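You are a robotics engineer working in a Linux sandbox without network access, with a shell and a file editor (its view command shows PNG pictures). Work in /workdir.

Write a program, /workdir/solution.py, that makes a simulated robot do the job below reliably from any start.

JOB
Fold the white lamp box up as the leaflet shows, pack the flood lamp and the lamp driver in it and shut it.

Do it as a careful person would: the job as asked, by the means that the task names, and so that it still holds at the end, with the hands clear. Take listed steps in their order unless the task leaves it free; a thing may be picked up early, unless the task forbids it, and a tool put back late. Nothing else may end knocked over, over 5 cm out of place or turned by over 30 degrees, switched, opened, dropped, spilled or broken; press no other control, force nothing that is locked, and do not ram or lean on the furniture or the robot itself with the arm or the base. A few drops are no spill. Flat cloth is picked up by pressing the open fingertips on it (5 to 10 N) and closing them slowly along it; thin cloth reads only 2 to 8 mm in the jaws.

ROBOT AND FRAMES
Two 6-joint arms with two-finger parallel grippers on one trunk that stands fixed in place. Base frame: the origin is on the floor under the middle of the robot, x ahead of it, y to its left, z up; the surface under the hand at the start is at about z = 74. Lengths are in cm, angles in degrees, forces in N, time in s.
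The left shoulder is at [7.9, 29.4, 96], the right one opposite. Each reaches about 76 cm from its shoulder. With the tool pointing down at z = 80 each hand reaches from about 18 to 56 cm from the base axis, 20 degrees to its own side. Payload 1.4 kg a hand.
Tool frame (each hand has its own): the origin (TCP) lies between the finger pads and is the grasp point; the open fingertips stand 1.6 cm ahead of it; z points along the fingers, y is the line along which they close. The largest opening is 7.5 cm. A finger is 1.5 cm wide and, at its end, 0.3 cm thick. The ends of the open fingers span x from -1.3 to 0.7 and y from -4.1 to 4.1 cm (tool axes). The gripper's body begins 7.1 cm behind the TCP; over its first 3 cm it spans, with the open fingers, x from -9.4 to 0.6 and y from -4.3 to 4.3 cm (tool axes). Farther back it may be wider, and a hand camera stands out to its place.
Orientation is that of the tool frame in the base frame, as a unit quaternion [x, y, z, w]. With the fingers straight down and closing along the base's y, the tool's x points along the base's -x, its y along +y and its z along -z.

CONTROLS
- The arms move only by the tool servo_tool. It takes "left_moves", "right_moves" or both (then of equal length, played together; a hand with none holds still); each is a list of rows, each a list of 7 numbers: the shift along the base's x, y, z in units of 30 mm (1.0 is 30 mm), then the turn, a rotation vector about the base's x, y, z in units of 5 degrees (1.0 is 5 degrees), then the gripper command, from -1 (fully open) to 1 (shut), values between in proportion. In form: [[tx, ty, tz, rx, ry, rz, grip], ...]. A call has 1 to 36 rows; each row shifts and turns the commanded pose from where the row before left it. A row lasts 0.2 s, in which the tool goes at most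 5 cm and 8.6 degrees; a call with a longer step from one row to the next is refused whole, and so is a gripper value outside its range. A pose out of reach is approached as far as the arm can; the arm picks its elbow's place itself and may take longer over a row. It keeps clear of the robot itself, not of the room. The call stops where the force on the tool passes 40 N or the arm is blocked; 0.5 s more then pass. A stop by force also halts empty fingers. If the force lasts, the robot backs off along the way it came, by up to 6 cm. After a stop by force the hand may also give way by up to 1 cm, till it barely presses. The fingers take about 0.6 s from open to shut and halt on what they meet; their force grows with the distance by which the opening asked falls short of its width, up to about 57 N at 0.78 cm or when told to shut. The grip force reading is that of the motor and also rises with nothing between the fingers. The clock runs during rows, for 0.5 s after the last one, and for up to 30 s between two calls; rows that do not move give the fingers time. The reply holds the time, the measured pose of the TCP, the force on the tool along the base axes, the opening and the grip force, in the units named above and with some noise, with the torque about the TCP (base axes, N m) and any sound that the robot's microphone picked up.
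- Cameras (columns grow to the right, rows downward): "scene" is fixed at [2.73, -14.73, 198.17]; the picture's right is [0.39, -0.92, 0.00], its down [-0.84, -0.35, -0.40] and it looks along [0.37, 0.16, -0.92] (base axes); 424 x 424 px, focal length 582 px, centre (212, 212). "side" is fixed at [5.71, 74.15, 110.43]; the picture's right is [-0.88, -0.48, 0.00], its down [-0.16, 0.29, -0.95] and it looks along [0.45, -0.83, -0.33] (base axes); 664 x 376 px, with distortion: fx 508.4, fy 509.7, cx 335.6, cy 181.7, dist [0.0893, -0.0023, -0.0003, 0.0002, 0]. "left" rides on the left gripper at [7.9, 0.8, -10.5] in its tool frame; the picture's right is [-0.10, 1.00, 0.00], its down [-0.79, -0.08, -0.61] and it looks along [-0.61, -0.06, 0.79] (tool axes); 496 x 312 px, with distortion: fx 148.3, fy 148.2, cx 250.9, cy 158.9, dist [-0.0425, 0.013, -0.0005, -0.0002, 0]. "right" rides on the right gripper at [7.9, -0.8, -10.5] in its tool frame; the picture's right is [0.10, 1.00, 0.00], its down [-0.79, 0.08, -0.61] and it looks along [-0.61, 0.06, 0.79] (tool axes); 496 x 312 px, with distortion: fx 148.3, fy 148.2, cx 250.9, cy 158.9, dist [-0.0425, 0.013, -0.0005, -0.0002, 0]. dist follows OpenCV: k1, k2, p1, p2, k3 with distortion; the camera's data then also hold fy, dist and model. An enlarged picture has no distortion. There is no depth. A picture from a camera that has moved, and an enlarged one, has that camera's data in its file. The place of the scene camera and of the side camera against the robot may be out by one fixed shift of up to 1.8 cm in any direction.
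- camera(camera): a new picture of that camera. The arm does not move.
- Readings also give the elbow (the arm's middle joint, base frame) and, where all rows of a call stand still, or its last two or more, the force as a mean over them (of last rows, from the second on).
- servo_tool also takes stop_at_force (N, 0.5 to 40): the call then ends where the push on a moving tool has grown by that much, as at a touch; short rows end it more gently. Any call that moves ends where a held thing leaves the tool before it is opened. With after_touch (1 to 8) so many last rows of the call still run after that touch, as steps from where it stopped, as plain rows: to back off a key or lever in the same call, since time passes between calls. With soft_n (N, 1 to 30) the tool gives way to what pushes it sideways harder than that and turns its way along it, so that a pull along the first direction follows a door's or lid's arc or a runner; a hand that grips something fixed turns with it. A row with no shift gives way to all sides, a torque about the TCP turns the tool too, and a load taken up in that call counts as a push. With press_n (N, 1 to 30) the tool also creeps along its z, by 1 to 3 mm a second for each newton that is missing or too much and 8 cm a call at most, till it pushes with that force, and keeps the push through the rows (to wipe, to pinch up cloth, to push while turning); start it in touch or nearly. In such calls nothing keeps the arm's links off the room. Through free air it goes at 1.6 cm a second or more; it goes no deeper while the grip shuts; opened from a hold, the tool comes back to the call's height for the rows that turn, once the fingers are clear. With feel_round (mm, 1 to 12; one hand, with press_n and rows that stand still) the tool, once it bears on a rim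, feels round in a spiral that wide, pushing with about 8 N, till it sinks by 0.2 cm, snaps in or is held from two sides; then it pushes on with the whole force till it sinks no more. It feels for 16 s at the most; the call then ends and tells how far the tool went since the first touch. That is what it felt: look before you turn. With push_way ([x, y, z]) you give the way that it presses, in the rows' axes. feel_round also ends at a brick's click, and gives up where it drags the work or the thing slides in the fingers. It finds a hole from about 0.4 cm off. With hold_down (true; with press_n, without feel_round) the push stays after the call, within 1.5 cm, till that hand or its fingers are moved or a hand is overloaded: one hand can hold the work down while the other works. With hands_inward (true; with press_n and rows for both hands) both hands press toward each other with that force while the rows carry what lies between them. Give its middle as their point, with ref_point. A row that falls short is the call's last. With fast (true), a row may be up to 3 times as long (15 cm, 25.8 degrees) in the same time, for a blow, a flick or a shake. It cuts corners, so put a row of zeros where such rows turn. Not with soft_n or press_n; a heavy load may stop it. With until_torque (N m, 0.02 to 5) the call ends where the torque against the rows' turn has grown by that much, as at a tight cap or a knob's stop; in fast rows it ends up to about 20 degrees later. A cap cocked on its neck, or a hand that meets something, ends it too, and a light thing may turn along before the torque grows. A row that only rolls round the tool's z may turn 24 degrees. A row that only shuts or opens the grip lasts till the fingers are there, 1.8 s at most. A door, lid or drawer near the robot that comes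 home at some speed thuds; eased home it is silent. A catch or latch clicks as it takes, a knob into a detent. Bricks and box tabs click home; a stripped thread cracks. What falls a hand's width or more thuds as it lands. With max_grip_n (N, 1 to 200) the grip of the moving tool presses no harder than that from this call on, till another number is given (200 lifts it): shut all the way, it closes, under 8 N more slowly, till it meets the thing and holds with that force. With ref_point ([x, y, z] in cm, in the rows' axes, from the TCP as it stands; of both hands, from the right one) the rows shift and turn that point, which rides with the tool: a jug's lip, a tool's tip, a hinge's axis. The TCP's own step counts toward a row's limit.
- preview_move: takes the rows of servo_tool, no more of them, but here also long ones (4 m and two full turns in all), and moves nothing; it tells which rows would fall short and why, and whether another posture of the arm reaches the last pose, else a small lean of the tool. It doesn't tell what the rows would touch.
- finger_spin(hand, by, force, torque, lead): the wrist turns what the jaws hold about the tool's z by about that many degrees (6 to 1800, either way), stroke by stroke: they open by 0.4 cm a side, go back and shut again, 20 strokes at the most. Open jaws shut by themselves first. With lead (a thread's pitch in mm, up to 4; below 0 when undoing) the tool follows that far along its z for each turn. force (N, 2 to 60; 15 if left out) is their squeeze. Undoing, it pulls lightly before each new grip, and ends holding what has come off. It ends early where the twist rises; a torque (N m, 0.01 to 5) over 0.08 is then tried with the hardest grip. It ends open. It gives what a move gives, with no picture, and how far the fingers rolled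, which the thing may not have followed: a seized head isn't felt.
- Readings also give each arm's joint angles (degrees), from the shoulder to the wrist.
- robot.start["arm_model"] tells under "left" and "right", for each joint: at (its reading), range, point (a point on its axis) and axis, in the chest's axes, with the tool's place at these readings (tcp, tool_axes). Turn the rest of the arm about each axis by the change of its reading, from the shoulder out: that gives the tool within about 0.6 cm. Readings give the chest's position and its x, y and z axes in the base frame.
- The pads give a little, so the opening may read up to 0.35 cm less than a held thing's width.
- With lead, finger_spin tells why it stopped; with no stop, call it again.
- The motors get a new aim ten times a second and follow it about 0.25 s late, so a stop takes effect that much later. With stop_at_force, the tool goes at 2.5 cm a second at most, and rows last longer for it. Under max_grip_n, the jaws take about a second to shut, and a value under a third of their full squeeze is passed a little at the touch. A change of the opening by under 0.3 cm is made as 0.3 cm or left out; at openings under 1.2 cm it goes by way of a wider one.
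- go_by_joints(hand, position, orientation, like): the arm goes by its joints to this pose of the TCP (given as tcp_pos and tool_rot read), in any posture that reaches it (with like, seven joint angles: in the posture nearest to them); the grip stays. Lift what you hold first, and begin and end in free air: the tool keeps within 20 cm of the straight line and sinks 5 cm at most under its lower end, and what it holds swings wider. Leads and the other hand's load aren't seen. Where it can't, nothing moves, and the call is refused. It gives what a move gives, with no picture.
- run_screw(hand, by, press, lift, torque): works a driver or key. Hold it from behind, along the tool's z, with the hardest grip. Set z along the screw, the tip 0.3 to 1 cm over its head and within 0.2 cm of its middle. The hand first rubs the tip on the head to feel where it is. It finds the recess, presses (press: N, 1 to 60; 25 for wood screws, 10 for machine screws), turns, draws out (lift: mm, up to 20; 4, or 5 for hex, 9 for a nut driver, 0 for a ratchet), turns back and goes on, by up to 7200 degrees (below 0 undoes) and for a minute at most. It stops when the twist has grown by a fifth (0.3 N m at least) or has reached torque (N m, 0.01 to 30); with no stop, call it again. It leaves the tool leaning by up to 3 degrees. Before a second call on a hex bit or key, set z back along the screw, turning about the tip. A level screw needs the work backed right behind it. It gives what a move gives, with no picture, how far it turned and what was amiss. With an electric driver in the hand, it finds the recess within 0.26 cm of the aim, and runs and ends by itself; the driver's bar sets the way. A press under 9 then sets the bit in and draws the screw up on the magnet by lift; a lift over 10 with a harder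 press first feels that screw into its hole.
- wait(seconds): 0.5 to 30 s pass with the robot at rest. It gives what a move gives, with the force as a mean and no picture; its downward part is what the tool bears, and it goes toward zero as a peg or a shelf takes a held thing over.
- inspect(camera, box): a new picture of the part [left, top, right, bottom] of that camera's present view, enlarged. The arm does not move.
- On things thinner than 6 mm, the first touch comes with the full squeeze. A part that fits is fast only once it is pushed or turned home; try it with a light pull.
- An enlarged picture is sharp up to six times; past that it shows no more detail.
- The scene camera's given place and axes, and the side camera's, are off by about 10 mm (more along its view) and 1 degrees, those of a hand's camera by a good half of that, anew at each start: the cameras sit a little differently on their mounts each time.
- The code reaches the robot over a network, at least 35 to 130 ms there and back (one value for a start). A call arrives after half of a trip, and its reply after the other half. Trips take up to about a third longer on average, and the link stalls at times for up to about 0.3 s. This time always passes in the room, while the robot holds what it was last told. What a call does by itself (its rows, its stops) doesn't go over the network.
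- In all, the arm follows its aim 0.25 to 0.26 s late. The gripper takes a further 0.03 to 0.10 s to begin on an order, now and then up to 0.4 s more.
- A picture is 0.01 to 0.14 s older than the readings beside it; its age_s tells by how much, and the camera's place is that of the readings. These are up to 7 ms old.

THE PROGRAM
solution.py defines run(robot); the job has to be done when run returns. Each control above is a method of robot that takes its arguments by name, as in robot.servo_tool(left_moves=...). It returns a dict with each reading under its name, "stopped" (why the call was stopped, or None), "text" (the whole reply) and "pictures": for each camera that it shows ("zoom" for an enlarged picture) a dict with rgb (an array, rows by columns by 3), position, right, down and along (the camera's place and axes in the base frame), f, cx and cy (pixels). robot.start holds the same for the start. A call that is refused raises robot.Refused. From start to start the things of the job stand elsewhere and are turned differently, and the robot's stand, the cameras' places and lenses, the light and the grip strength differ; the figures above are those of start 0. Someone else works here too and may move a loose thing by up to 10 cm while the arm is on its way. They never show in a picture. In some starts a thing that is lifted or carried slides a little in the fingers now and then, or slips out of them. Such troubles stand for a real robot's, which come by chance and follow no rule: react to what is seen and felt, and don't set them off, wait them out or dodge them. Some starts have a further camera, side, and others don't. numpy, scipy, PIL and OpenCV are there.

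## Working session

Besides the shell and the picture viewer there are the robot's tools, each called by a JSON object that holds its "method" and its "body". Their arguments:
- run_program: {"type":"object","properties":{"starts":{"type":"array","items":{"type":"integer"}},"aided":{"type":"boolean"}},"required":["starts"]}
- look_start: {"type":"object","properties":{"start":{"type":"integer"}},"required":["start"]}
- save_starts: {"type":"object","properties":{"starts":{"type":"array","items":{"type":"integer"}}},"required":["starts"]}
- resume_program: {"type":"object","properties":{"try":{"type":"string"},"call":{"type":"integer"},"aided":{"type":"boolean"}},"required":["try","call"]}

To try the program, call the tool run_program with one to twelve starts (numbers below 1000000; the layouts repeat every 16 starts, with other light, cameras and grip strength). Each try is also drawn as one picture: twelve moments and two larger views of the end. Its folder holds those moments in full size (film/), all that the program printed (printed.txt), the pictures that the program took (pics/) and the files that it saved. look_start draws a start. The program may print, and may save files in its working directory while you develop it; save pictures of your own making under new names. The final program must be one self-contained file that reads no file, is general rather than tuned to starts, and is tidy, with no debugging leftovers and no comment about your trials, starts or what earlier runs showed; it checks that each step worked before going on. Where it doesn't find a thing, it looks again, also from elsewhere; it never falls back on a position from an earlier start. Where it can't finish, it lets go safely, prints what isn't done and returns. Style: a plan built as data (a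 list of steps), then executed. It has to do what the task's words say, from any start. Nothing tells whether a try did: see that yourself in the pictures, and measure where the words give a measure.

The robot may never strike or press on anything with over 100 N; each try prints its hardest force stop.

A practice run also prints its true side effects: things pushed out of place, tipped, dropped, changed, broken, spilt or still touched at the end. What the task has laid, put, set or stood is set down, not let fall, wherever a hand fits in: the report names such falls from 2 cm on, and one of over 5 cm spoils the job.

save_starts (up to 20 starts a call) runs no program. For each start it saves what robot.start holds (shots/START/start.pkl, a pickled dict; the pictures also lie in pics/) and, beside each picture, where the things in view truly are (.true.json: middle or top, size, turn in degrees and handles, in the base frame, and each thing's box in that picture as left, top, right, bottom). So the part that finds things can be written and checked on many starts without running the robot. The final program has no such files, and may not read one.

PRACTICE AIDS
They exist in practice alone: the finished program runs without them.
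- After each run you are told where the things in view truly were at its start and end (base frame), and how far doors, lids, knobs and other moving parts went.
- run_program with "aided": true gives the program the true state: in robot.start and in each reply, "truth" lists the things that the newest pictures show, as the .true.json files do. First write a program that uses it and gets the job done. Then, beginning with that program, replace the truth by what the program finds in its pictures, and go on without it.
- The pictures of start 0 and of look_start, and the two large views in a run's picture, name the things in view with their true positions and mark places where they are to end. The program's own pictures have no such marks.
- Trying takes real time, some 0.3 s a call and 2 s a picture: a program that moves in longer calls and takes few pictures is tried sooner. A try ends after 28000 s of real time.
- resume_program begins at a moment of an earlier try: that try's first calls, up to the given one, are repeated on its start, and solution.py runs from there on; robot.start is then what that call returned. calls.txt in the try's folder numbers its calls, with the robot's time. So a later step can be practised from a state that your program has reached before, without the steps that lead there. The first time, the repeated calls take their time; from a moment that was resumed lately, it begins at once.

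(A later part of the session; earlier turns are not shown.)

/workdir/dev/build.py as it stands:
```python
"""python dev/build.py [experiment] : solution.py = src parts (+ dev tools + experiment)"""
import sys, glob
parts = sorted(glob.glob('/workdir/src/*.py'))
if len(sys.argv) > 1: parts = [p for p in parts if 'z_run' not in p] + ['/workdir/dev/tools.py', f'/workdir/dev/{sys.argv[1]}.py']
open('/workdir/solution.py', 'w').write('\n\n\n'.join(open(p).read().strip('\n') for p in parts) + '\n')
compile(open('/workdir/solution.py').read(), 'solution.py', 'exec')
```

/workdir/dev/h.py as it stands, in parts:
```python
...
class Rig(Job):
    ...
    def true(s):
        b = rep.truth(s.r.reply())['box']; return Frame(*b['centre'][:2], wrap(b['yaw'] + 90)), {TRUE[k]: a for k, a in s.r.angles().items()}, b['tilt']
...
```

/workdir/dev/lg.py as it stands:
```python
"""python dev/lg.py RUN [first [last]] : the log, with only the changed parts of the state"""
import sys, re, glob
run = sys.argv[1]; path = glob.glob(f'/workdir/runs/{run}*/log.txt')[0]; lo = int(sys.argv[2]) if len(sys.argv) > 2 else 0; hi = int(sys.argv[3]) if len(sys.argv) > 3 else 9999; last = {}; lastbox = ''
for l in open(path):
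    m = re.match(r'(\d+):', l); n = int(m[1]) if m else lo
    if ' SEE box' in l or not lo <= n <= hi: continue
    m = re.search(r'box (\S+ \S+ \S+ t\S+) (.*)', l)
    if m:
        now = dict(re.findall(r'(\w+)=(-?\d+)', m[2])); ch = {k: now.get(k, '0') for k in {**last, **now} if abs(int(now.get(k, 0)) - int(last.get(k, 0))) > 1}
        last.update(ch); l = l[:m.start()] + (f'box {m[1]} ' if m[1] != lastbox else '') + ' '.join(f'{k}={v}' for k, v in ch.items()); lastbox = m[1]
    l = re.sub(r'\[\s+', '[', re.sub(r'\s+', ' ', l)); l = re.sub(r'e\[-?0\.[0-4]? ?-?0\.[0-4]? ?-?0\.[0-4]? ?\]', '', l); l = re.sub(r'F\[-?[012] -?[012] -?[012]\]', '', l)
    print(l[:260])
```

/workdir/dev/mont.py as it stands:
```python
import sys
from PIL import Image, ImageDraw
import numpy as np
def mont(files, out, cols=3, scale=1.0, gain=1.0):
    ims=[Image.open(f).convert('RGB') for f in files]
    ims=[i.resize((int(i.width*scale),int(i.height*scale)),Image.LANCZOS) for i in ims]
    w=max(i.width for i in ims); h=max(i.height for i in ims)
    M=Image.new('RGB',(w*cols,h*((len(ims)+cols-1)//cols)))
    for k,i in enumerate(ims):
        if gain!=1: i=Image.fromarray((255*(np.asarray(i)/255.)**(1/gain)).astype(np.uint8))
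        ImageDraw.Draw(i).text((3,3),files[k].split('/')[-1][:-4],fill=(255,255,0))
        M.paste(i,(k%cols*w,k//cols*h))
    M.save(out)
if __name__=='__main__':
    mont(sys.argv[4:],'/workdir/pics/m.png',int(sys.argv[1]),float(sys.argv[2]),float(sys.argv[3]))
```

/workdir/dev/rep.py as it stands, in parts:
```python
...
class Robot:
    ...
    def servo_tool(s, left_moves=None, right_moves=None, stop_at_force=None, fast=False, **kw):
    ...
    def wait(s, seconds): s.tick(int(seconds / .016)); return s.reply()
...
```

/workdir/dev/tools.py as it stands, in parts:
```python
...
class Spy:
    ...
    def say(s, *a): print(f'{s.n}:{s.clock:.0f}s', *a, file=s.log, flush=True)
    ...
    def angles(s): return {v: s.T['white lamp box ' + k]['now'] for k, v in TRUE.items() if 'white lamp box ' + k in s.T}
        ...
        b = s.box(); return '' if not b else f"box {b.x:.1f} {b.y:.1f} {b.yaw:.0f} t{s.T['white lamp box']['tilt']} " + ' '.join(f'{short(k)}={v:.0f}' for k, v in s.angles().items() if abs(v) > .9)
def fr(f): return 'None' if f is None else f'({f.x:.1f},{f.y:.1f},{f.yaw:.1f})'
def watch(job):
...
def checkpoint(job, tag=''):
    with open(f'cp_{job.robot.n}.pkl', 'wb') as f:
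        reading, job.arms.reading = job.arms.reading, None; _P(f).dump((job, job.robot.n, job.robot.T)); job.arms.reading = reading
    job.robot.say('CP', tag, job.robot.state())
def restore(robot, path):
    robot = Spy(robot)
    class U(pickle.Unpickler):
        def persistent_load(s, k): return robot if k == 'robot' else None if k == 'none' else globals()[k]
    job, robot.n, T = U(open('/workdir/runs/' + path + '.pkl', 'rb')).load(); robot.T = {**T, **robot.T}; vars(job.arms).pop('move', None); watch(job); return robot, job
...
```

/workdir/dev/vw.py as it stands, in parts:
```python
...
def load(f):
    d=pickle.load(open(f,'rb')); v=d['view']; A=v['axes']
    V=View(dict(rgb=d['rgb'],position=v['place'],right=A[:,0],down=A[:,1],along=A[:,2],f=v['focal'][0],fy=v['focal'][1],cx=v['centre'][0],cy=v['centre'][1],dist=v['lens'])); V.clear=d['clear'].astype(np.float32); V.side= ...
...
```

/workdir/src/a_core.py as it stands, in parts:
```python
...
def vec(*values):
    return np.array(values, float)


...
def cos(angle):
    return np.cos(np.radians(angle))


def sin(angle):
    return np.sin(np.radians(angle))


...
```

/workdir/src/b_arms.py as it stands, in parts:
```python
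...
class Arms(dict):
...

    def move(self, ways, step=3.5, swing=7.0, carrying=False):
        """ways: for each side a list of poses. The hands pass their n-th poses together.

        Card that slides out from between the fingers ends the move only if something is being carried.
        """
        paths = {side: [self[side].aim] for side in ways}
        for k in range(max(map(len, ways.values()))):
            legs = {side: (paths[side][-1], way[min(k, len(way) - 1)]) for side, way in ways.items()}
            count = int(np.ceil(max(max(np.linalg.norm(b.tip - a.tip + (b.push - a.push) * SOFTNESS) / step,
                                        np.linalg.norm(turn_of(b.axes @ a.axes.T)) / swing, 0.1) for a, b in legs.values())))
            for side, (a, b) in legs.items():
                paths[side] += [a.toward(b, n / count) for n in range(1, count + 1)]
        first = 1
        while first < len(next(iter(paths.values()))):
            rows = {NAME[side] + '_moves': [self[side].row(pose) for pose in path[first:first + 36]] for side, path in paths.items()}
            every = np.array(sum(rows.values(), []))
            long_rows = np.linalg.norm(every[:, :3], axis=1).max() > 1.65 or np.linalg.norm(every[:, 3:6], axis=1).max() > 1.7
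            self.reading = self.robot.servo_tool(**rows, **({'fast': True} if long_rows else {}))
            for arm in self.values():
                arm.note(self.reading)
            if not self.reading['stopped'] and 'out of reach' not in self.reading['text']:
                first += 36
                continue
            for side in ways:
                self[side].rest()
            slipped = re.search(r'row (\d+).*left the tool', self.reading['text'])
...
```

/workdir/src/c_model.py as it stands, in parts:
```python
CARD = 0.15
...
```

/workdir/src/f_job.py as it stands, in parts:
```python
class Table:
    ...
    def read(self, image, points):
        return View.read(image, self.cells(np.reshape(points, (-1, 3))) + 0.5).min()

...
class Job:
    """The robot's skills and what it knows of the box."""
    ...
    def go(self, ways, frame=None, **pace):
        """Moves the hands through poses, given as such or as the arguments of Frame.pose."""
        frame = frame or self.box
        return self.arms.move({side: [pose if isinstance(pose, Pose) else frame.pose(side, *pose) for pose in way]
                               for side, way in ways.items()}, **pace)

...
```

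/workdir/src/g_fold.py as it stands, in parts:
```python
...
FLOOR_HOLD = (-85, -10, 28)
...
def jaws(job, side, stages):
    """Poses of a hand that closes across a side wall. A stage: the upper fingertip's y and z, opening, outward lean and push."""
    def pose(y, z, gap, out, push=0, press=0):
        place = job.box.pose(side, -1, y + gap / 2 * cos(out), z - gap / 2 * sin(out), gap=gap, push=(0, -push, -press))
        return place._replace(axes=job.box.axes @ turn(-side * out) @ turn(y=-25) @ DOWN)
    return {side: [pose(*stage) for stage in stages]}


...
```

View /workdir/pics/m.png

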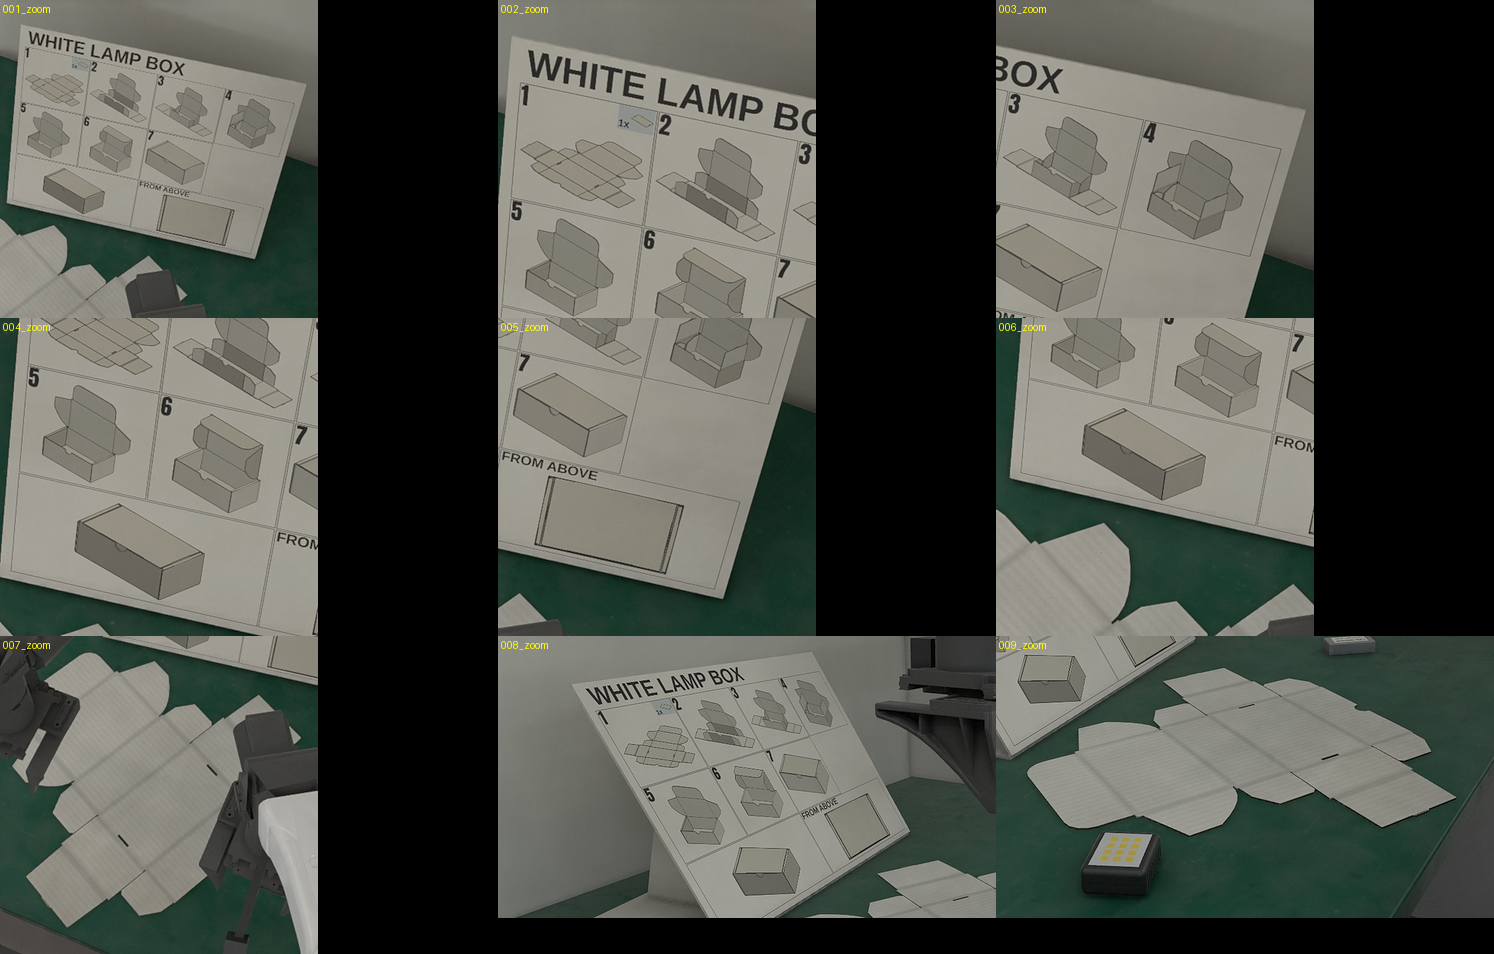

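```bash
cd /workdir; cat > dev/e24.py <<'E'
Job.see = true_see
def run(robot):
    robot, g = restore(robot, '031_start0/cp_117'); g.see(); say = robot.say; side = -1; job = g
    job.go(jaws(job, side, ((21, 9, 6, 60), (17, 8.3, 6, 62), (9, 8.8, 6.4, 65), (6.2, 8.6, 6.4, 65), (6.6, 7.2, 5.6, 68))), step=1.5)
    job.go(jaws(job, side, ((6.9, 6.3, 5, 70, 1, 3), (7, 6.2, 5, 74, 3, 16))), step=0.5)
    P = (30, -15, 40)
    job.go({1: [(-0.2, 3.2, 1, *FLOOR_HOLD), (-0.5, 3.6, 4, *FLOOR_HOLD), (-1.5, 4, 12, *FLOOR_HOLD), (-1.5, 0, 12, *P), (-1.5, -4.2, 8, *P)]}); g.see(); checkpoint(g, 'over')
    def at(total, f=0, down=0):
        a = total - 180; return (-1.5, -8.15 + 4.6 * cos(a) + .35 * sin(a), 6.3 - 4.6 * sin(a) + .2 * cos(a), *P, 0, (0, -f, -down))
    job.go({1: [at(a) for a in (200, 215, 230, 245)]}, step=1)
    for a, f in ((255, 1), (262, 1), (268, 1), (270, 3), (270, 6), (270, 10)):
        job.go({1: [at(a, f)]}, step=.5)
    robot.wait(seconds=2); checkpoint(g, 'pushed')
    job.go(jaws(job, side, ((7.2, 6.2, 5, 80, 8, 16), (7.2, 6.2, 5, 80, 8, 25))), step=0.5); robot.wait(seconds=2); checkpoint(g, 'pressed')
    job.go({1: [at(270, 0), at(250)], **jaws(job, side, ((7.2, 6.2, 5, 80, 3, 20),))}, step=1)
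    job.go(jaws(job, side, ((7, 6.2, 5, 75, 1, 2), (7, 7.4, 6, 70), (12, 8, 6, 70))), step=1)
E
python dev/build.py e24
```

```text
(no output)
```

{"method": "resume_program", "body": {"try": "031_start0", "call": 117, "aided": true}}

```text
start 0: the program ran to its end; ended at 295 s after 15 calls; force stops 2, the hardest at 41 N; side effects: sales box right inner is still touched; sales box lid is still touched; picture: runs/032_start0/film.png
truly, at the start (base frame, cm): white lamp box middle [44.1, 5.0, 74.1], turned -27.0 degrees; flood lamp middle [42.2, 34.8, 75.2], turned 115.0 degrees; white lamp box inside top [44.3, 5.4, 74.2], turned -27.0 degrees; lamp driver middle [49.5, -24.1, 74.9], turned 42.0 degrees; white lamp box left back ear middle [38.3, 16.9, 74.1], turned to 0.0 degrees (shut 90.0, open 0.0); white lamp box left lid wing middle [42.5, 24.2, 74.1], turned to 0.0 degrees (shut 90.0, open 0.0); white lamp box left inner wall middle [27.8, 13.2, 74.1], turned to -0.0 degrees (shut 90.0, open 0.0); white lamp box left wall top middle [30.7, 11.8, 74.1], turned to -0.0 degrees (shut 90.0, open 0.0); white lamp box left outer wall middle [33.7, 10.3, 74.1], turned to -0.0 degrees (shut 90.0, open 0.0); white lamp box front wall middle [40.4, -2.3, 74.1], turned to 0.0 degrees (shut 90.0, open 0.0); white lamp box left front ear middle [31.1, 2.6, 74.1], turned to -0.0 degrees (shut 90.0, open 0.0); white lamp box back wall middle [47.8, 12.4, 74.1], turned to -0.0 degrees (shut 90.0, open 0.0); white lamp box lid middle [51.4, 19.6, 74.1], turned to -0.0 degrees (shut 90.0, open 0.0); white lamp box right front ear middle [50.0, -6.9, 74.1], turned to -0.0 degrees (shut 90.0, open 0.0); white lamp box tuck flap middle [54.9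, 26.5, 74.1], turned to -0.0 degrees (shut 90.0, open 0.0); white lamp box right outer wall middle [54.6, -0.2, 74.1], turned to -0.0 degrees (shut 90.0, open 0.0)
truly, at the end (base frame, cm): white lamp box middle [37.5, -2.0, 74.1], turned -90.0 degrees; flood lamp middle [39.1, 35.0, 75.2], turned 179.0 degrees; lamp driver middle [40.1, -32.9, 74.9], turned 0.0 degrees; white lamp box right inner wall middle [37.4, -9.1, 77.8], turned to 101.1 degrees (shut 90.0, open 0.0); white lamp box right front ear middle [34.1, -10.4, 77.3], turned to 89.3 degrees (shut 90.0, open 0.0); white lamp box right outer wall middle [37.4, -10.7, 77.2], turned to 88.9 degrees (shut 90.0, open 0.0); white lamp box right wall top middle [37.4, -10.5, 80.4], turned to 55.6 degrees (shut 90.0, open 0.0); white lamp box right back ear middle [40.8, -10.4, 77.3], turned to 89.2 degrees (shut 90.0, open 0.0); white lamp box front wall middle [32.0, -2.0, 77.1], turned to 82.2 degrees (shut 90.0, open 0.0); white lamp box back wall middle [43.1, -2.1, 77.2], turned to 81.3 degrees (shut 90.0, open 0.0); white lamp box right lid wing middle [44.0, -12.1, 85.3], turned to 8.1 degrees (shut 90.0, open 0.0); white lamp box lid middle [44.4, -2.1, 85.1], turned to -1.0 degrees (shut 90.0, open 0.0); white lamp box left front ear middle [34.3, 6.4, 77.3], turned to 88.4 degrees (shut 90.0, open 0.0); white lamp box left back ear middle [40.9, 6.1, 77.3], turned to 93.6 degrees (shut 90.0, open 0.0); white lamp box left outer wall middle [37.6, 9.7, 74.1], turned to 0.1 degrees (shut 90.0, open 0.0); white lamp box tuck flap middle [45.8, -2.1, 92.8], turned to -3.5 degrees (shut 90.0, open 0.0)
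truly, parts that move: white lamp box left back ear turns from 90 (shut) to 0 (open) degrees: 0 at the start, 0 to 93.9 on the way, 93.6 at the end; white lamp box left lid wing turns from 90 (shut) to 0 (open) degrees: 0 at the start, 0 to 0.1 on the way, 0.1 at the end; white lamp box left inner wall turns from 90 (shut) to 0 (open) degrees: -0 at the start, -0 to -0 on the way, -0 at the end; white lamp box left wall top turns from 90 (shut) to 0 (open) degrees: -0 at the start, -0 to -0 on the way, -0 at the end; white lamp box left outer wall turns from 90 (shut) to 0 (open) degrees: -0 at the start, -0.8 to 0.3 on the way, 0.1 at the end; white lamp box front wall turns from 90 (shut) to 0 (open) degrees: 0 at the start, 0 to 88.6 on the way, 82.2 at the end; white lamp box left front ear turns from 90 (shut) to 0 (open) degrees: -0 at the start, -0 to 88.6 on the way, 88.4 at the end; white lamp box back wall turns from 90 (shut) to 0 (open) degrees: -0 at the start, -0 to 92.1 on the way, 81.3 at the end
```

```bash
cd /workdir; python dev/lg.py 032
```

```text
118:268s r[-0.9 -7.7 4.8]F[-1 -3 2] box 37.1 -0.5 0 t0 front=88 back=86 tuck=-4 lfe=88 lbe=94 rfe=90 rbe=90 rw=8 ro=90 rt=12 ri=61
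119:270s r[-0.7 -8.1 3.5]F[-2 -8 21] ro=87 ri=97
120:276s l[-2.1 -3.7 7.4]e[-0.6 0.5 -0.6] box 37.2 -0.4 0 t0 
120:276s CP over 
121:278s l[-1.4 -5.4 2.4]e[0.1 0.5 0.1]F[-3 3 4] box 37.3 -0.4 -1 t3 back=83 ro=90 ri=135 lid=-6
122:279s l[-1.4 -6.1 2. ]e[0.1 0.5 0.1]F[-3 5 4] box 37.4 -0.3 -2 t5 front=85 rt=19 lid=-4
123:280s l[-1.4 -7.1 1.9]F[-1 3 0] box 37.5 -0.4 -2 t6 front=83 rt=41 ri=127 lid=-2
124:281s l[-1.2 -7.6 2.1]F[-3 2 1] box 37.5 -0.4 -2 t7 rt=77 ri=98
125:282s l[-1.3 -7.7 2.1]F[-3 6 3] box 37.6 -0.4 -2 t7 
126:283s l[-1.3 -7.8 2.2]e[0.2 0. 0.5]F[-1 8 2] 
127:284s l[-1.3 -7.9 2.4]e[0.2 -0.1 0.7]F[-2 12 2] 
128:286s CP pushed box 37.6 -0.4 -2 t9 rt=75 ri=101
129:288s TEXT stopped in row 6 (right hand): the force on the tool passed its limit at 40 N (the readings are from after the stop); the commanded pose is now the measured one 
129:288s r[-0.6 -8.3 3.4]F[0 -3 6] box 37.7 -0.6 -3 t17 ri=105
130:291s CP pressed box 37.8 -0.6 -4 t17 rt=72 ri=108
131:293s TEXT stopped in row 5 (right hand): the force on the tool passed its limit at 41 N (the readings are from after the stop); the commanded pose is now the measured one 
131:293s l[-1.1 -7.8 2.4]F[-2 3 2] r[-0.6 -8.3 3.4]F[2 1 5] box 37.9 -0.6 -4 t17 back=81 ri=104
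132:295s r[-1.7 -12.9 4.3]e[-0.7 0.2 -0.9] box 37.5 -2.0 0 t0 rt=56 ri=101
```

```bash
cd /workdir; python -c "
from PIL import Image
im=Image.open('runs/032_start0/film.png'); print(im.size); im.crop((0,600,1280,1000)).save('pics/m.png')"; grep -v SEE runs/032_start0/log.txt | tail -4 | cut -c1-330
```

```text
(1280, 1000)
130:291s CP pressed box 37.8 -0.6 -4 t17 front=83 back=82 lid=-1 tuck=-4 lfe=88 lbe=94 rfe=90 rbe=90 rw=8 ro=90 rt=72 ri=108
131:293s   TEXT stopped in row 5 (right hand): the force on the tool passed its limit at 41 N (the readings are from after the stop); the commanded pose is now the measured one
131:293s   l[-1.1 -7.8  2.4]e[0. 0. 0.]F[-2  3  2] r[-0.6 -8.3  3.4]e[0. 0. 0.]F[2 1 5] box 37.9 -0.6 -4 t17 front=82 back=81 lid=-1 tuck=-4 lfe=88 lbe=94 rfe=89 rbe=89 rw=8 ro=90 rt=71 ri=104
132:295s   r[ -1.7 -12.9   4.3]e[-0.7  0.2 -0.9]F[-1  1 -1] box 37.5 -2.0 0 t0 front=82 back=81 lid=-1 tuck=-4 lfe=88 lbe=94 rfe=89 rbe=89 rw=8 ro=89 rt=56 ri=101
```

View /workdir/pics/m.png

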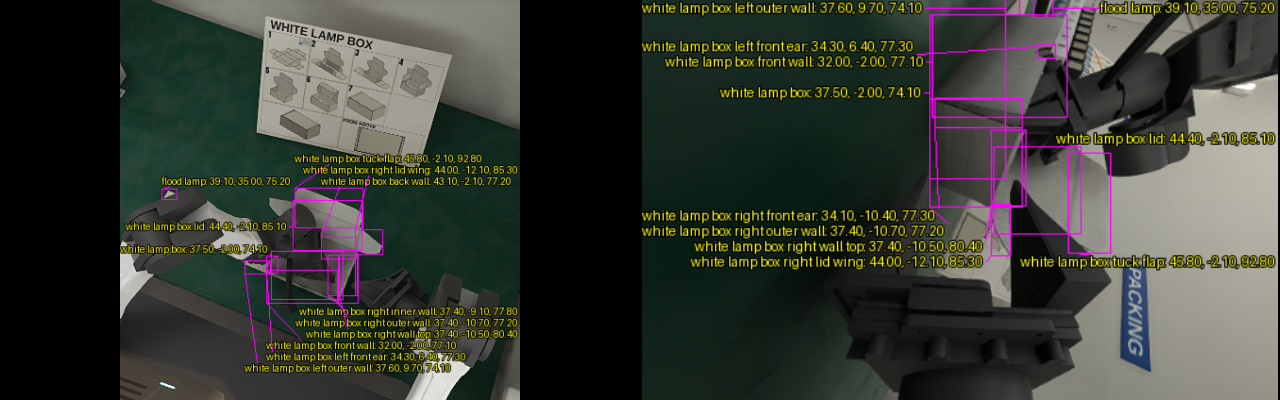

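```bash
cd /workdir; cat > /tmp/tab.py <<'E'
import pickle,sys,numpy as np
class Any:
    def __init__(s,*a,**k): pass
    def __new__(c,*a,**k): return object.__new__(c)
    def __setitem__(s,k,v): pass
    def __setstate__(s,x): pass
class U(pickle.Unpickler):
    def persistent_load(s,k): return Any
for p in sys.argv[1:]:
    job,n,T=U(open('/workdir/runs/'+p+'.pkl','rb')).load()
    o,t,i=[T['white lamp box right '+k]['now'] for k in ('outer wall','wall top','inner wall')]
    d=lambda a:np.array([np.cos(np.radians(a)),np.sin(np.radians(a))])
    C=np.array([8.58,.075])+6.19*d(o)+.49*d(o+t)
    print(p,o,t,i,'C',C.round(3),'end(5.89)',(C+5.89*d(o+t+i)).round(3),'tab(6.26)',(C+6.26*d(o+t+i)).round(3),[T['white lamp box '+k]['now'] for k in ('front wall','back wall','right front ear','right back ear')])
E
python /tmp/tab.py 029_start0/cp_118 030_start0/cp_126 031_start0/cp_124 032_start0/cp_128 032_start0/cp_130
python - <<'E'
import json,glob,numpy as np
R={}
for f in glob.glob('/workdir/shots/*/pics/000_*.true.json'):
    t=json.load(open(f))['things']; T={x['name']:x for x in t}
    if 'white lamp box' not in T: continue
    b=T['white lamp box']; a=np.radians(b['yaw']); u=np.array([np.cos(a),np.sin(a)])
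    for n,x in T.items():
        if 'inner' in n or 'outer' in n or 'wall top' in n:
            for k in ('centre','pivot'): R.setdefault((n.split(' ',4)[-1],k),{})[f.split('/')[3],n]=abs((np.array(x[k][:2])-b['centre'][:2])@u)
            if 'handles' in x: R.setdefault((n.split(' ',4)[-1],'h'),{})[f.split('/')[3],n]=abs((np.array(x['handles'][0][:2])-b['centre'][:2])@u)
for k,v in R.items(): print(k,np.mean(list(v.values())).round(3),len(v))
E
ls runs/015_start6/pics | head; ls runs/004_start6/pics | head -30
```

```text
029_start0/cp_118 90.4 49.8 127.7 C [8.16  6.579] end(5.89) [7.944 0.692] tab(6.26) [7.931 0.323] [91.4, 76.3, 90.1, 90.1]
030_start0/cp_126 90.5 45.7 130.4 C [8.172 6.604] end(5.89) [7.823 0.724] tab(6.26) [7.801 0.355] [71.3, 69.2, 90.1, 90.1]
031_start0/cp_124 90.3 72.2 108.0 C [8.08  6.412] end(5.89) [8.132 0.522] tab(6.26) [8.135 0.152] [87.6, 85.5, 89.8, 89.8]
032_start0/cp_128 89.5 75.0 101.4 C [8.162 6.396] end(5.89) [7.741 0.521] tab(6.26) [7.714 0.152] [83.4, 81.6, 89.4, 89.5]
032_start0/cp_130 89.8 72.3 107.9 C [8.135 6.416] end(5.89) [8.135 0.526] tab(6.26) [8.135 0.156] [82.9, 81.6, 89.5, 89.9]
('outer wall', 'centre') 11.692 26
('outer wall', 'pivot') 8.584 26
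('inner wall', 'centre') 18.292 20
('inner wall', 'pivot') 15.259 20
('inner wall', 'h') 20.591 20
('wall top', 'centre') 15.028 25
('wall top', 'pivot') 14.767 25
000_left.json
000_left.png
000_right.json
000_right.png
000_scene.json
000_scene.png
000_side.json
000_side.png
002_left.json
002_left.png
000_left.json
000_left.png
000_right.json
000_right.png
000_scene.json
000_scene.png
000_side.json
000_side.png
018_zoom.json
018_zoom.png
019_left.json
019_left.png
030_zoom.json
030_zoom.png
031_left.json
031_left.png
035_zoom.json
035_zoom.png
038_zoom.json
038_zoom.png
041_zoom.json
041_zoom.png
044_zoom.json
044_zoom.png
045_left.json
045_left.png
```

```bash
cd /workdir; python dev/mont.py 3 0.9 1.2 runs/004_start6/pics/0*zoom.png; ls runs/004_start6/pics/*zoom.png | wc -l; sed -n 1,200p src/d_view.py | head -90
```

```text
6
class View:
    """A picture with its camera. axes holds the picture's right, down and viewing direction as columns."""

    def __init__(self, picture):
        self.rgb = np.asarray(picture['rgb'], np.float32)
        self.place = vec(*picture['position'])
        self.axes = Rotation.from_matrix(np.array([picture[k] for k in ('right', 'down', 'along')], float).T).as_matrix()
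        self.focal = vec(picture['f'], picture.get('fy') or picture['f'])
        self.centre = vec(picture['cx'], picture['cy'])
        self.lens = vec(*picture['dist']) if picture.get('dist') is not None else np.zeros(5)
        red, green, _ = cv2.split(cv2.GaussianBlur(self.rgb, (0, 0), 0.8))
        self.green = (green - red) / (green + red + 6)
        self.light = self.rgb[..., 0].copy()
        self.clear = np.ones(self.light.shape, np.float32)

    def nudged(self, change):
        """The camera's place and axes after a small shift and turn."""
        return self.place + change[:3], turn(*change[3:6]) @ self.axes

    def project(self, points, camera=None):
        """Pixel positions; far outside the picture for what lies behind or beside the camera."""
        place, axes = camera or (self.place, self.axes)
        local = (points - place) @ axes
        depth = np.maximum(local[..., 2], 0.4 * np.linalg.norm(local[..., :2], axis=-1) + 1e-6)
        x, y = local[..., 0] / depth, local[..., 1] / depth
        k1, k2, p1, p2, k3 = self.lens
        r2 = x * x + y * y
        scale = 1 + r2 * (k1 + r2 * (k2 + r2 * k3))
        bent = np.stack([x * scale + 2 * p1 * x * y + p2 * (r2 + 2 * x * x), y * scale + p1 * (r2 + 2 * y * y) + 2 * p2 * x * y], -1)
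        return bent * self.focal + self.centre

    def on_level(self, pixel, z):
        """The point at height z that shows at this pixel."""
        flat = (np.asarray(pixel) - self.centre) / self.focal
        flat = cv2.undistortPoints(flat.reshape(1, 1, 2), np.eye(3), self.lens).ravel()
        ray = self.axes @ np.r_[flat, 1]
        return self.place + ray * (z - self.place[2]) / min(ray[2], -1e-3)

    @staticmethod
    def read(image, pixels):
        """Values at pixel positions, 0 outside the picture."""
        grid = (pixels.reshape(len(pixels), -1, 2) - 0.5).astype(np.float32)
        return cv2.remap(image, grid[..., 0], grid[..., 1], cv2.INTER_LINEAR).reshape(pixels.shape[:-1] + image.shape[2:])

    def card(self):
        """1 where the picture shows something white, -1 where it shows the green table, else 0."""
        table = self.green > 0.14
        white = (self.green < 0.07) & (self.light > 0.6 * np.percentile(self.light, 97))
        return (white.astype(np.float32) - table) * self.clear


def table_grid(cell, xs=(0.0, 90.0), ys=(-66.0, 66.0), z=TABLE):
    x, y = np.meshgrid(np.arange(*xs, cell), np.arange(*ys, cell), indexing='ij')
    return np.stack([x, y, np.full_like(x, z)], -1)


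def search_blank(view):
    """The best place for the flat blank in one picture, over all places and headings, and its score."""
    cell, half = 0.5, 52
    grid = table_grid(cell, (-10, 76), (-62, 62))
    seen = view.read(view.card(), view.project(grid))
    best = (0.0, None)
    for yaw in range(-180, 180, 3):
        shape = np.zeros((2 * half + 1, 2 * half + 1), np.uint8)
        for panel in PANELS.values():
            corners = (np.c_[panel[3], np.zeros(len(panel[3]))] - MIDDLE) @ turn(z=yaw).T / cell + half
            cv2.fillPoly(shape, [np.int32(corners[:, 1::-1].round())], 1)
        inside = shape - cv2.erode(shape, np.ones((15, 15)))
        outside = cv2.dilate(shape, np.ones((11, 11))) - shape
        scores = [cv2.matchTemplate(seen, np.float32(band / band.sum()), cv2.TM_CCORR) for band in (inside, outside)]
        score = np.minimum(scores[0], -scores[1])
        i, j = np.unravel_index(np.argmax(score), score.shape)
        if score[i, j] > best[0]:
            best = (float(score[i, j]), Frame(*(grid[i + half, j + half] - turn(z=yaw) @ MIDDLE)[:2], yaw))
    return best


def image_normals(view, points, outward, along, camera):
    """Pixel positions of edge points, and the unit direction across the edge, pointing outward."""
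    pixels = view.project(points, camera)
    tangent = view.project(points + 0.05 * along, camera) - pixels
    normal = np.c_[tangent[:, 1], -tangent[:, 0]] / (np.linalg.norm(tangent, axis=1)[:, None] + 1e-9)
    return pixels, normal * np.sign(np.sum((view.project(points + 0.05 * outward, camera) - pixels) * normal, axis=1))[:, None]


def fit_outline(view, blank):
    """Moves the camera till the flat blank's outline lies on the edges between card and table.

    Returns the camera's place and axes in the blank's frame, or None if too little of the outline fits.
    """
```

View /workdir/pics/m.png

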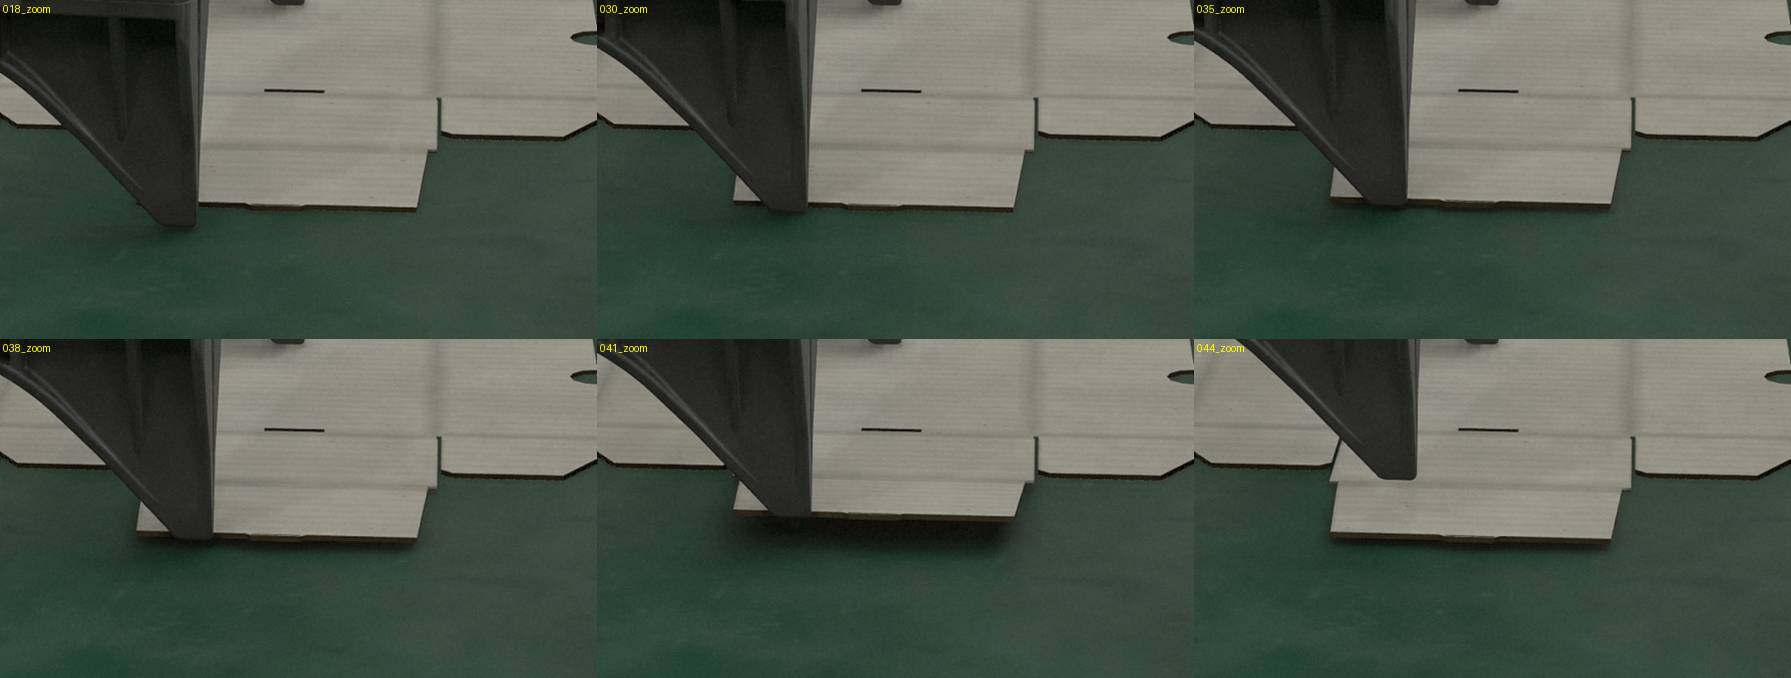

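```bash
cd /workdir
python - <<'E'
s=open('/workdir/dev/tools.py').read()
s=s.replace("def fr(f):",'''def tab(robot, name='right'):
    a = robot.angles(); o, t, i = (a[f'{name} {k}'] for k in ('outer', 'top', 'inner')); d = lambda a: vec(cos(a), sin(a))
    p = vec(8.584, .1) + 6.183 * d(o) + .492 * d(o + t) + 6.237 * d(o + t + i); robot.say(f'   tab {p[0]:.2f} {p[1]:.2f}', o, t, i)
def fr(f):''')
open('/workdir/dev/tools.py','w').write(s)
E
cat > dev/e25.py <<'E'
Job.see = true_see
def run(robot):
    robot, g = restore(robot, '031_start0/cp_121'); g.see(); say = robot.say; side = -1; job = g
    job.go(jaws(job, side, ((5.2, 8.2, 6.2, 52), (4.8, 7.6, 5.7, 47))), step=1.5)
    job.go(jaws(job, side, ((4.9, 6.6, 5, 42), (5, 5.3, 4.3, 34), (5.3, 4.2, 3.6, 22), (5.8, 3.3, 3, 12), (6.4, 2.9, 3, 2), (6.8, 2.8, 3, -5))), step=0.6, swing=4); tab(robot)
    checkpoint(g, 'hooked')
    for y, z, f in ((7.2, 2.6, 1), (7.5, 2.4, 1.5), (7.7, 2.2, 2), (7.85, 2.05, 2), (8, 1.9, 2.5), (8.05, 1.7, 4), (8.05, 1.4, 6)):
        job.go(jaws(job, side, [(y, z, 3, -5, -f, 1)]), step=0.08); tab(robot)
    checkpoint(g, 'swept')
    job.go(jaws(job, side, [(7.4, 1.5, 3, -5), (7, 2, 3, 0)]), step=0.2); tab(robot)
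    job.go(jaws(job, side, [(7, 9, 3, 0)]), step=1); tab(robot); checkpoint(g, 'left')
E
python dev/build.py e25
```

```text
(no output)
```

{"method": "resume_program", "body": {"try": "031_start0", "call": 121, "aided": true}}

```text
start 0: the program ran to its end; ended at 299 s after 11 calls; force stops 0; side effects: sales box is still touched; picture: runs/033_start0/film.png
truly, at the start (base frame, cm): white lamp box middle [44.1, 5.0, 74.1], turned -27.0 degrees; flood lamp middle [42.2, 34.8, 75.2], turned 115.0 degrees; white lamp box inside top [44.3, 5.4, 74.2], turned -27.0 degrees; lamp driver middle [49.5, -24.1, 74.9], turned 42.0 degrees; white lamp box left back ear middle [38.3, 16.9, 74.1], turned to 0.0 degrees (shut 90.0, open 0.0); white lamp box left lid wing middle [42.5, 24.2, 74.1], turned to 0.0 degrees (shut 90.0, open 0.0); white lamp box left inner wall middle [27.8, 13.2, 74.1], turned to -0.0 degrees (shut 90.0, open 0.0); white lamp box left wall top middle [30.7, 11.8, 74.1], turned to -0.0 degrees (shut 90.0, open 0.0); white lamp box left outer wall middle [33.7, 10.3, 74.1], turned to -0.0 degrees (shut 90.0, open 0.0); white lamp box front wall middle [40.4, -2.3, 74.1], turned to 0.0 degrees (shut 90.0, open 0.0); white lamp box left front ear middle [31.1, 2.6, 74.1], turned to -0.0 degrees (shut 90.0, open 0.0); white lamp box back wall middle [47.8, 12.4, 74.1], turned to -0.0 degrees (shut 90.0, open 0.0); white lamp box lid middle [51.4, 19.6, 74.1], turned to -0.0 degrees (shut 90.0, open 0.0); white lamp box right front ear middle [50.0, -6.9, 74.1], turned to -0.0 degrees (shut 90.0, open 0.0); white lamp box tuck flap middle [54.9, 26.5, 74.1], turned to -0.0 degrees (shut 90.0, open 0.0); white lamp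 box right outer wall middle [54.6, -0.2, 74.1], turned to -0.0 degrees (shut 90.0, open 0.0)
truly, at the end (base frame, cm): white lamp box middle [37.1, -0.5, 74.1], turned -90.0 degrees; flood lamp middle [39.1, 35.0, 75.2], turned 179.0 degrees; white lamp box inside top [37.5, -0.5, 74.2], turned -90.0 degrees; lamp driver middle [40.1, -32.9, 74.9], turned 0.0 degrees; white lamp box right inner wall middle [37.1, -10.2, 80.8], turned to 54.2 degrees (shut 90.0, open 0.0); white lamp box left front ear middle [34.1, 7.9, 77.1], turned to 88.5 degrees (shut 90.0, open 0.0); white lamp box left back ear middle [40.2, 7.7, 77.2], turned to 93.8 degrees (shut 90.0, open 0.0); white lamp box front wall middle [31.9, -0.5, 77.2], turned to 87.6 degrees (shut 90.0, open 0.0); white lamp box right wall top middle [37.1, -13.0, 79.1], turned to 47.9 degrees (shut 90.0, open 0.0); white lamp box back wall middle [42.5, -0.5, 77.2], turned to 85.5 degrees (shut 90.0, open 0.0); white lamp box right front ear middle [34.1, -8.9, 77.1], turned to 86.7 degrees (shut 90.0, open 0.0); white lamp box left outer wall middle [37.1, 11.2, 74.1], turned to 0.2 degrees (shut 90.0, open 0.0); white lamp box right lid wing middle [42.8, -10.5, 85.4], turned to 8.0 degrees (shut 90.0, open 0.0); white lamp box right outer wall middle [37.1, -11.0, 76.5], turned to 50.5 degrees (shut 90.0, open 0.0); white lamp box right back ear middle [40.2, -9.1, 77.2], turned to 83.4 degrees (shut 90.0, open 0.0); white lamp box left wall top middle [37.1, 14.5, 74.1], turned to -0.0 degrees (shut 90.0, open 0.0)
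truly, parts that move: white lamp box left back ear turns from 90 (shut) to 0 (open) degrees: 0 at the start, 0 to 93.8 on the way, 93.8 at the end; white lamp box left lid wing turns from 90 (shut) to 0 (open) degrees: 0 at the start, 0 to 0.1 on the way, 0.1 at the end; white lamp box left inner wall turns from 90 (shut) to 0 (open) degrees: -0 at the start, -0 to -0 on the way, -0 at the end; white lamp box left wall top turns from 90 (shut) to 0 (open) degrees: -0 at the start, -0 to -0 on the way, -0 at the end; white lamp box left outer wall turns from 90 (shut) to 0 (open) degrees: -0 at the start, -0 to 0.2 on the way, 0.2 at the end; white lamp box front wall turns from 90 (shut) to 0 (open) degrees: 0 at the start, 0 to 87.9 on the way, 87.6 at the end; white lamp box left front ear turns from 90 (shut) to 0 (open) degrees: -0 at the start, -0 to 88.5 on the way, 88.5 at the end; white lamp box back wall turns from 90 (shut) to 0 (open) degrees: -0 at the start, -0 to 89.9 on the way, 85.5 at the end
```

```bash
cd /workdir; python dev/lg.py 033
```

```text
122:278s r[-0.5 -6.8 5.7]e[0.5 -0.1 0.2] box 37.1 -0.5 0 t0 front=88 back=86 tuck=-4 lfe=88 lbe=94 rfe=89 rbe=89 rw=8 ro=89 rt=47 ri=50
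123:282s r[-0.5 -7.7 3.3]e[0.5 0.6 0.4] rt=69 ri=82
123:282s tab 5.21 1.06 88.2 69.4 82.5 
123:282s CP hooked 
124:284s r[-0.9 -9. 2.8] rt=79 ri=93
124:284s tab 7.27 0.21 89.3 79.4 92.9 
125:286s r[-0.8 -9.1 2.6] 
125:286s tab 7.27 0.21 89.3 79.4 92.9 
126:287s r[-0.8 -9.1 2.5] 
126:287s tab 7.27 0.21 89.3 79.4 92.9 
127:288s r[-0.7 -9.1 2.4] 
127:288s tab 7.27 0.21 89.3 79.3 93.0 
128:290s r[-0.6 -9.1 2.3]F[-1 4 2] 
128:290s tab 7.28 0.21 89.3 79.3 93.1 
129:292s r[-0.7 -9.3 2.2]F[-2 4 3] 
129:292s tab 7.28 0.21 89.3 79.1 93.3 
130:294s r[-0.8 -9.4 2.2]e[0.2 0.2 0.6]F[-1 6 5] 
130:294s tab 7.31 0.21 89.3 78.9 93.8 
130:294s CP swept 
131:297s r[-0.7 -8.1 1.9] rt=75 ri=87
131:297s tab 6.21 0.52 88.8 75.0 87.2 
132:299s r[-1.1 -8.3 8.7] rfe=87 rbe=83 ro=50 rt=48 ri=54
132:299s tab 6.91 8.23 50.5 47.9 54.2 
132:299s CP left 
```

```bash
cd /workdir; python - <<'E'
s=open('/workdir/src/b_arms.py').read()
s=s.replace("def move(self, ways, step=3.5, swing=7.0, carrying=False):","def move(self, ways, step=3.5, swing=7.0, carrying=False, **options):")
s=s.replace("self.robot.servo_tool(**rows, **({","self.robot.servo_tool(**rows, **options, **({")
open('/workdir/src/b_arms.py','w').write(s)
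E
cat > dev/e26.py <<'E'
Job.see = true_see
def run(robot):
    robot, g = restore(robot, '031_start0/cp_124'); g.see(); say = robot.say; side = -1; job = g
    def rep(): tab(robot); say('   gap', g.arms[-1].gap, g.arms.reading['right_finger_force'])
    job.go(jaws(job, side, [(8.35, 2.6, 0, 0)] * 4), max_grip_n=14); rep()
    for f in (8, 15, 22, 28):
        job.go(jaws(job, side, [(8.35, 2.6, 0, 0, 0, f)] * 2), step=0.4); rep()
    checkpoint(g, 'pressed')
    job.go(jaws(job, side, [(8.35, 2.6, 0, 0, 0, 0)]), step=1); rep()
    job.go(jaws(job, side, [(6.85, 2.6, 3, 0)] * 3), max_grip_n=200); rep()
    job.go(jaws(job, side, [(6.85, 9, 3, 0)]), step=1); tab(robot); checkpoint(g, 'left')
E
python dev/build.py e26
```

```text
(no output)
```

{"method": "resume_program", "body": {"try": "031_start0", "call": 124, "aided": true}}

```text
start 0: the program ran to its end; ended at 294 s after 8 calls; force stops 0; side effects: sales box is still touched; sales box right inner is still touched; sales box front is still touched; picture: runs/034_start0/film.png
truly, at the start (base frame, cm): white lamp box middle [44.1, 5.0, 74.1], turned -27.0 degrees; flood lamp middle [42.2, 34.8, 75.2], turned 115.0 degrees; white lamp box inside top [44.3, 5.4, 74.2], turned -27.0 degrees; lamp driver middle [49.5, -24.1, 74.9], turned 42.0 degrees; white lamp box left back ear middle [38.3, 16.9, 74.1], turned to 0.0 degrees (shut 90.0, open 0.0); white lamp box left lid wing middle [42.5, 24.2, 74.1], turned to 0.0 degrees (shut 90.0, open 0.0); white lamp box left inner wall middle [27.8, 13.2, 74.1], turned to -0.0 degrees (shut 90.0, open 0.0); white lamp box left wall top middle [30.7, 11.8, 74.1], turned to -0.0 degrees (shut 90.0, open 0.0); white lamp box left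 outer wall middle [33.7, 10.3, 74.1], turned to -0.0 degrees (shut 90.0, open 0.0); white lamp box front wall middle [40.4, -2.3, 74.1], turned to 0.0 degrees (shut 90.0, open 0.0); white lamp box left front ear middle [31.1, 2.6, 74.1], turned to -0.0 degrees (shut 90.0, open 0.0); white lamp box back wall middle [47.8, 12.4, 74.1], turned to -0.0 degrees (shut 90.0, open 0.0); white lamp box lid middle [51.4, 19.6, 74.1], turned to -0.0 degrees (shut 90.0, open 0.0); white lamp box right front ear middle [50.0, -6.9, 74.1], turned to -0.0 degrees (shut 90.0, open 0.0); white lamp box tuck flap middle [54.9, 26.5, 74.1], turned to -0.0 degrees (shut 90.0, open 0.0); white lamp box right outer wall middle [54.6, -0.2, 74.1], turned to -0.0 degrees (shut 90.0, open 0.0)
truly, at the end (base frame, cm): white lamp box middle [36.7, -0.6, 74.1], turned -93.0 degrees; flood lamp middle [39.1, 35.0, 75.2], turned 179.0 degrees; lamp driver middle [40.1, -32.9, 74.9], turned 0.0 degrees; white lamp box right front ear middle [33.2, -8.8, 77.2], turned to 89.4 degrees (shut 90.0, open 0.0); white lamp box left front ear middle [34.0, 7.9, 77.2], turned to 88.5 degrees (shut 90.0, open 0.0); white lamp box left back ear middle [40.1, 7.4, 77.1], turned to 93.7 degrees (shut 90.0, open 0.0); white lamp box right wall top middle [36.4, -9.0, 80.3], turned to 81.7 degrees (shut 90.0, open 0.0); white lamp box right outer wall middle [36.3, -9.2, 77.2], turned to 89.6 degrees (shut 90.0, open 0.0); white lamp box right inner wall middle [36.4, -8.7, 77.3], turned to 98.3 degrees (shut 90.0, open 0.0); white lamp box front wall middle [31.4, -0.4, 77.1], turned to 85.0 degrees (shut 90.0, open 0.0); white lamp box back wall middle [41.9, -0.8, 77.2], turned to 88.0 degrees (shut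 90.0, open 0.0); white lamp box left outer wall middle [37.2, 11.1, 74.1], turned to 0.3 degrees (shut 90.0, open 0.0); white lamp box right back ear middle [39.3, -9.1, 77.1], turned to 89.4 degrees (shut 90.0, open 0.0); white lamp box left wall top middle [37.4, 14.4, 74.1], turned to -0.0 degrees (shut 90.0, open 0.0); white lamp box right lid wing middle [41.5, -10.9, 85.4], turned to 8.0 degrees (shut 90.0, open 0.0); white lamp box lid middle [42.2, -0.9, 85.3], turned to -0.2 degrees (shut 90.0, open 0.0)
truly, parts that move: white lamp box left back ear turns from 90 (shut) to 0 (open) degrees: 0 at the start, 0 to 93.8 on the way, 93.7 at the end; white lamp box left lid wing turns from 90 (shut) to 0 (open) degrees: 0 at the start, 0 to 0.1 on the way, 0.1 at the end; white lamp box left inner wall turns from 90 (shut) to 0 (open) degrees: -0 at the start, -0 to -0 on the way, -0 at the end; white lamp box left wall top turns from 90 (shut) to 0 (open) degrees: -0 at the start, -0 to -0 on the way, -0 at the end; white lamp box left outer wall turns from 90 (shut) to 0 (open) degrees: -0 at the start, -0 to 0.3 on the way, 0.3 at the end; white lamp box front wall turns from 90 (shut) to 0 (open) degrees: 0 at the start, 0 to 87.9 on the way, 85 at the end; white lamp box left front ear turns from 90 (shut) to 0 (open) degrees: -0 at the start, -0 to 88.5 on the way, 88.5 at the end; white lamp box back wall turns from 90 (shut) to 0 (open) degrees: -0 at the start, -0 to 89.9 on the way, 88 at the end
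```

```bash
cd /workdir; python dev/lg.py 034
```

```text
125:285s r[-0.5 -8.4 2.9]e[0.5 -0. 0.3] box 37.1 -0.5 0 t0 front=88 back=86 tuck=-4 lfe=88 lbe=94 rfe=90 rbe=90 rw=8 ro=90 rt=72 ri=108
125:285s tab 8.14 0.20 90.3 72.0 108.2 
125:285s gap 0.6 13.8 
126:286s r[-0.7 -8.4 2.7]F[1 1 10] 
126:286s tab 8.14 0.20 90.2 72.1 108.1 
126:286s gap 0.6 13.9 
127:287s r[-0.9 -8.5 2.6]F[2 1 14] rt=83 ri=97
127:287s tab 8.14 0.10 90.0 83.2 97.2 
127:287s gap 0.62 15.0 
128:289s TEXT heard: click 
128:289s r[-1.3 -8.6 1.8]e[-0.3 -0.3 -0.8]F[1 1 18] rt=90 ri=91
128:289s tab 8.14 0.05 89.9 89.7 90.7 
128:289s gap 0.64 16.2 
129:290s TEXT right hand out of reach, approached as far as the arm can: row 1 (row 1: the arm would meet the robot's body; short by 1.2 cm and 2.0 degrees) 
129:290s r[-1.3 -8.6 1.7]F[2 1 17] back=88
129:290s tab 8.15 0.05 89.9 89.9 90.6 
129:290s gap 0.62 14.6 
129:290s CP pressed 
130:290s r[-1.2 -8.6 1.8]e[-0.2 -0.2 -0.8]F[6 3 8] 
130:290s tab 8.15 0.05 89.6 90.1 90.4 
130:290s gap 0.62 13.9 
131:292s r[-3.8 -9.7 0.9]e[-2.8 -1.4 -1.7]F[4 2 2] front=83 rt=88 ri=93
131:292s tab 8.14 0.07 89.6 87.7 92.7 
131:292s gap 3.04 1.2 
132:294s r[-5.6 -9.8 5.4]e[-4.6 -1.5 -3.6]F[4 5 -3] box 36.7 -0.6 -3 t0 front=85 rt=82 ri=98
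132:294s tab 8.11 0.12 89.6 81.8 98.3 
132:294s CP left 
```

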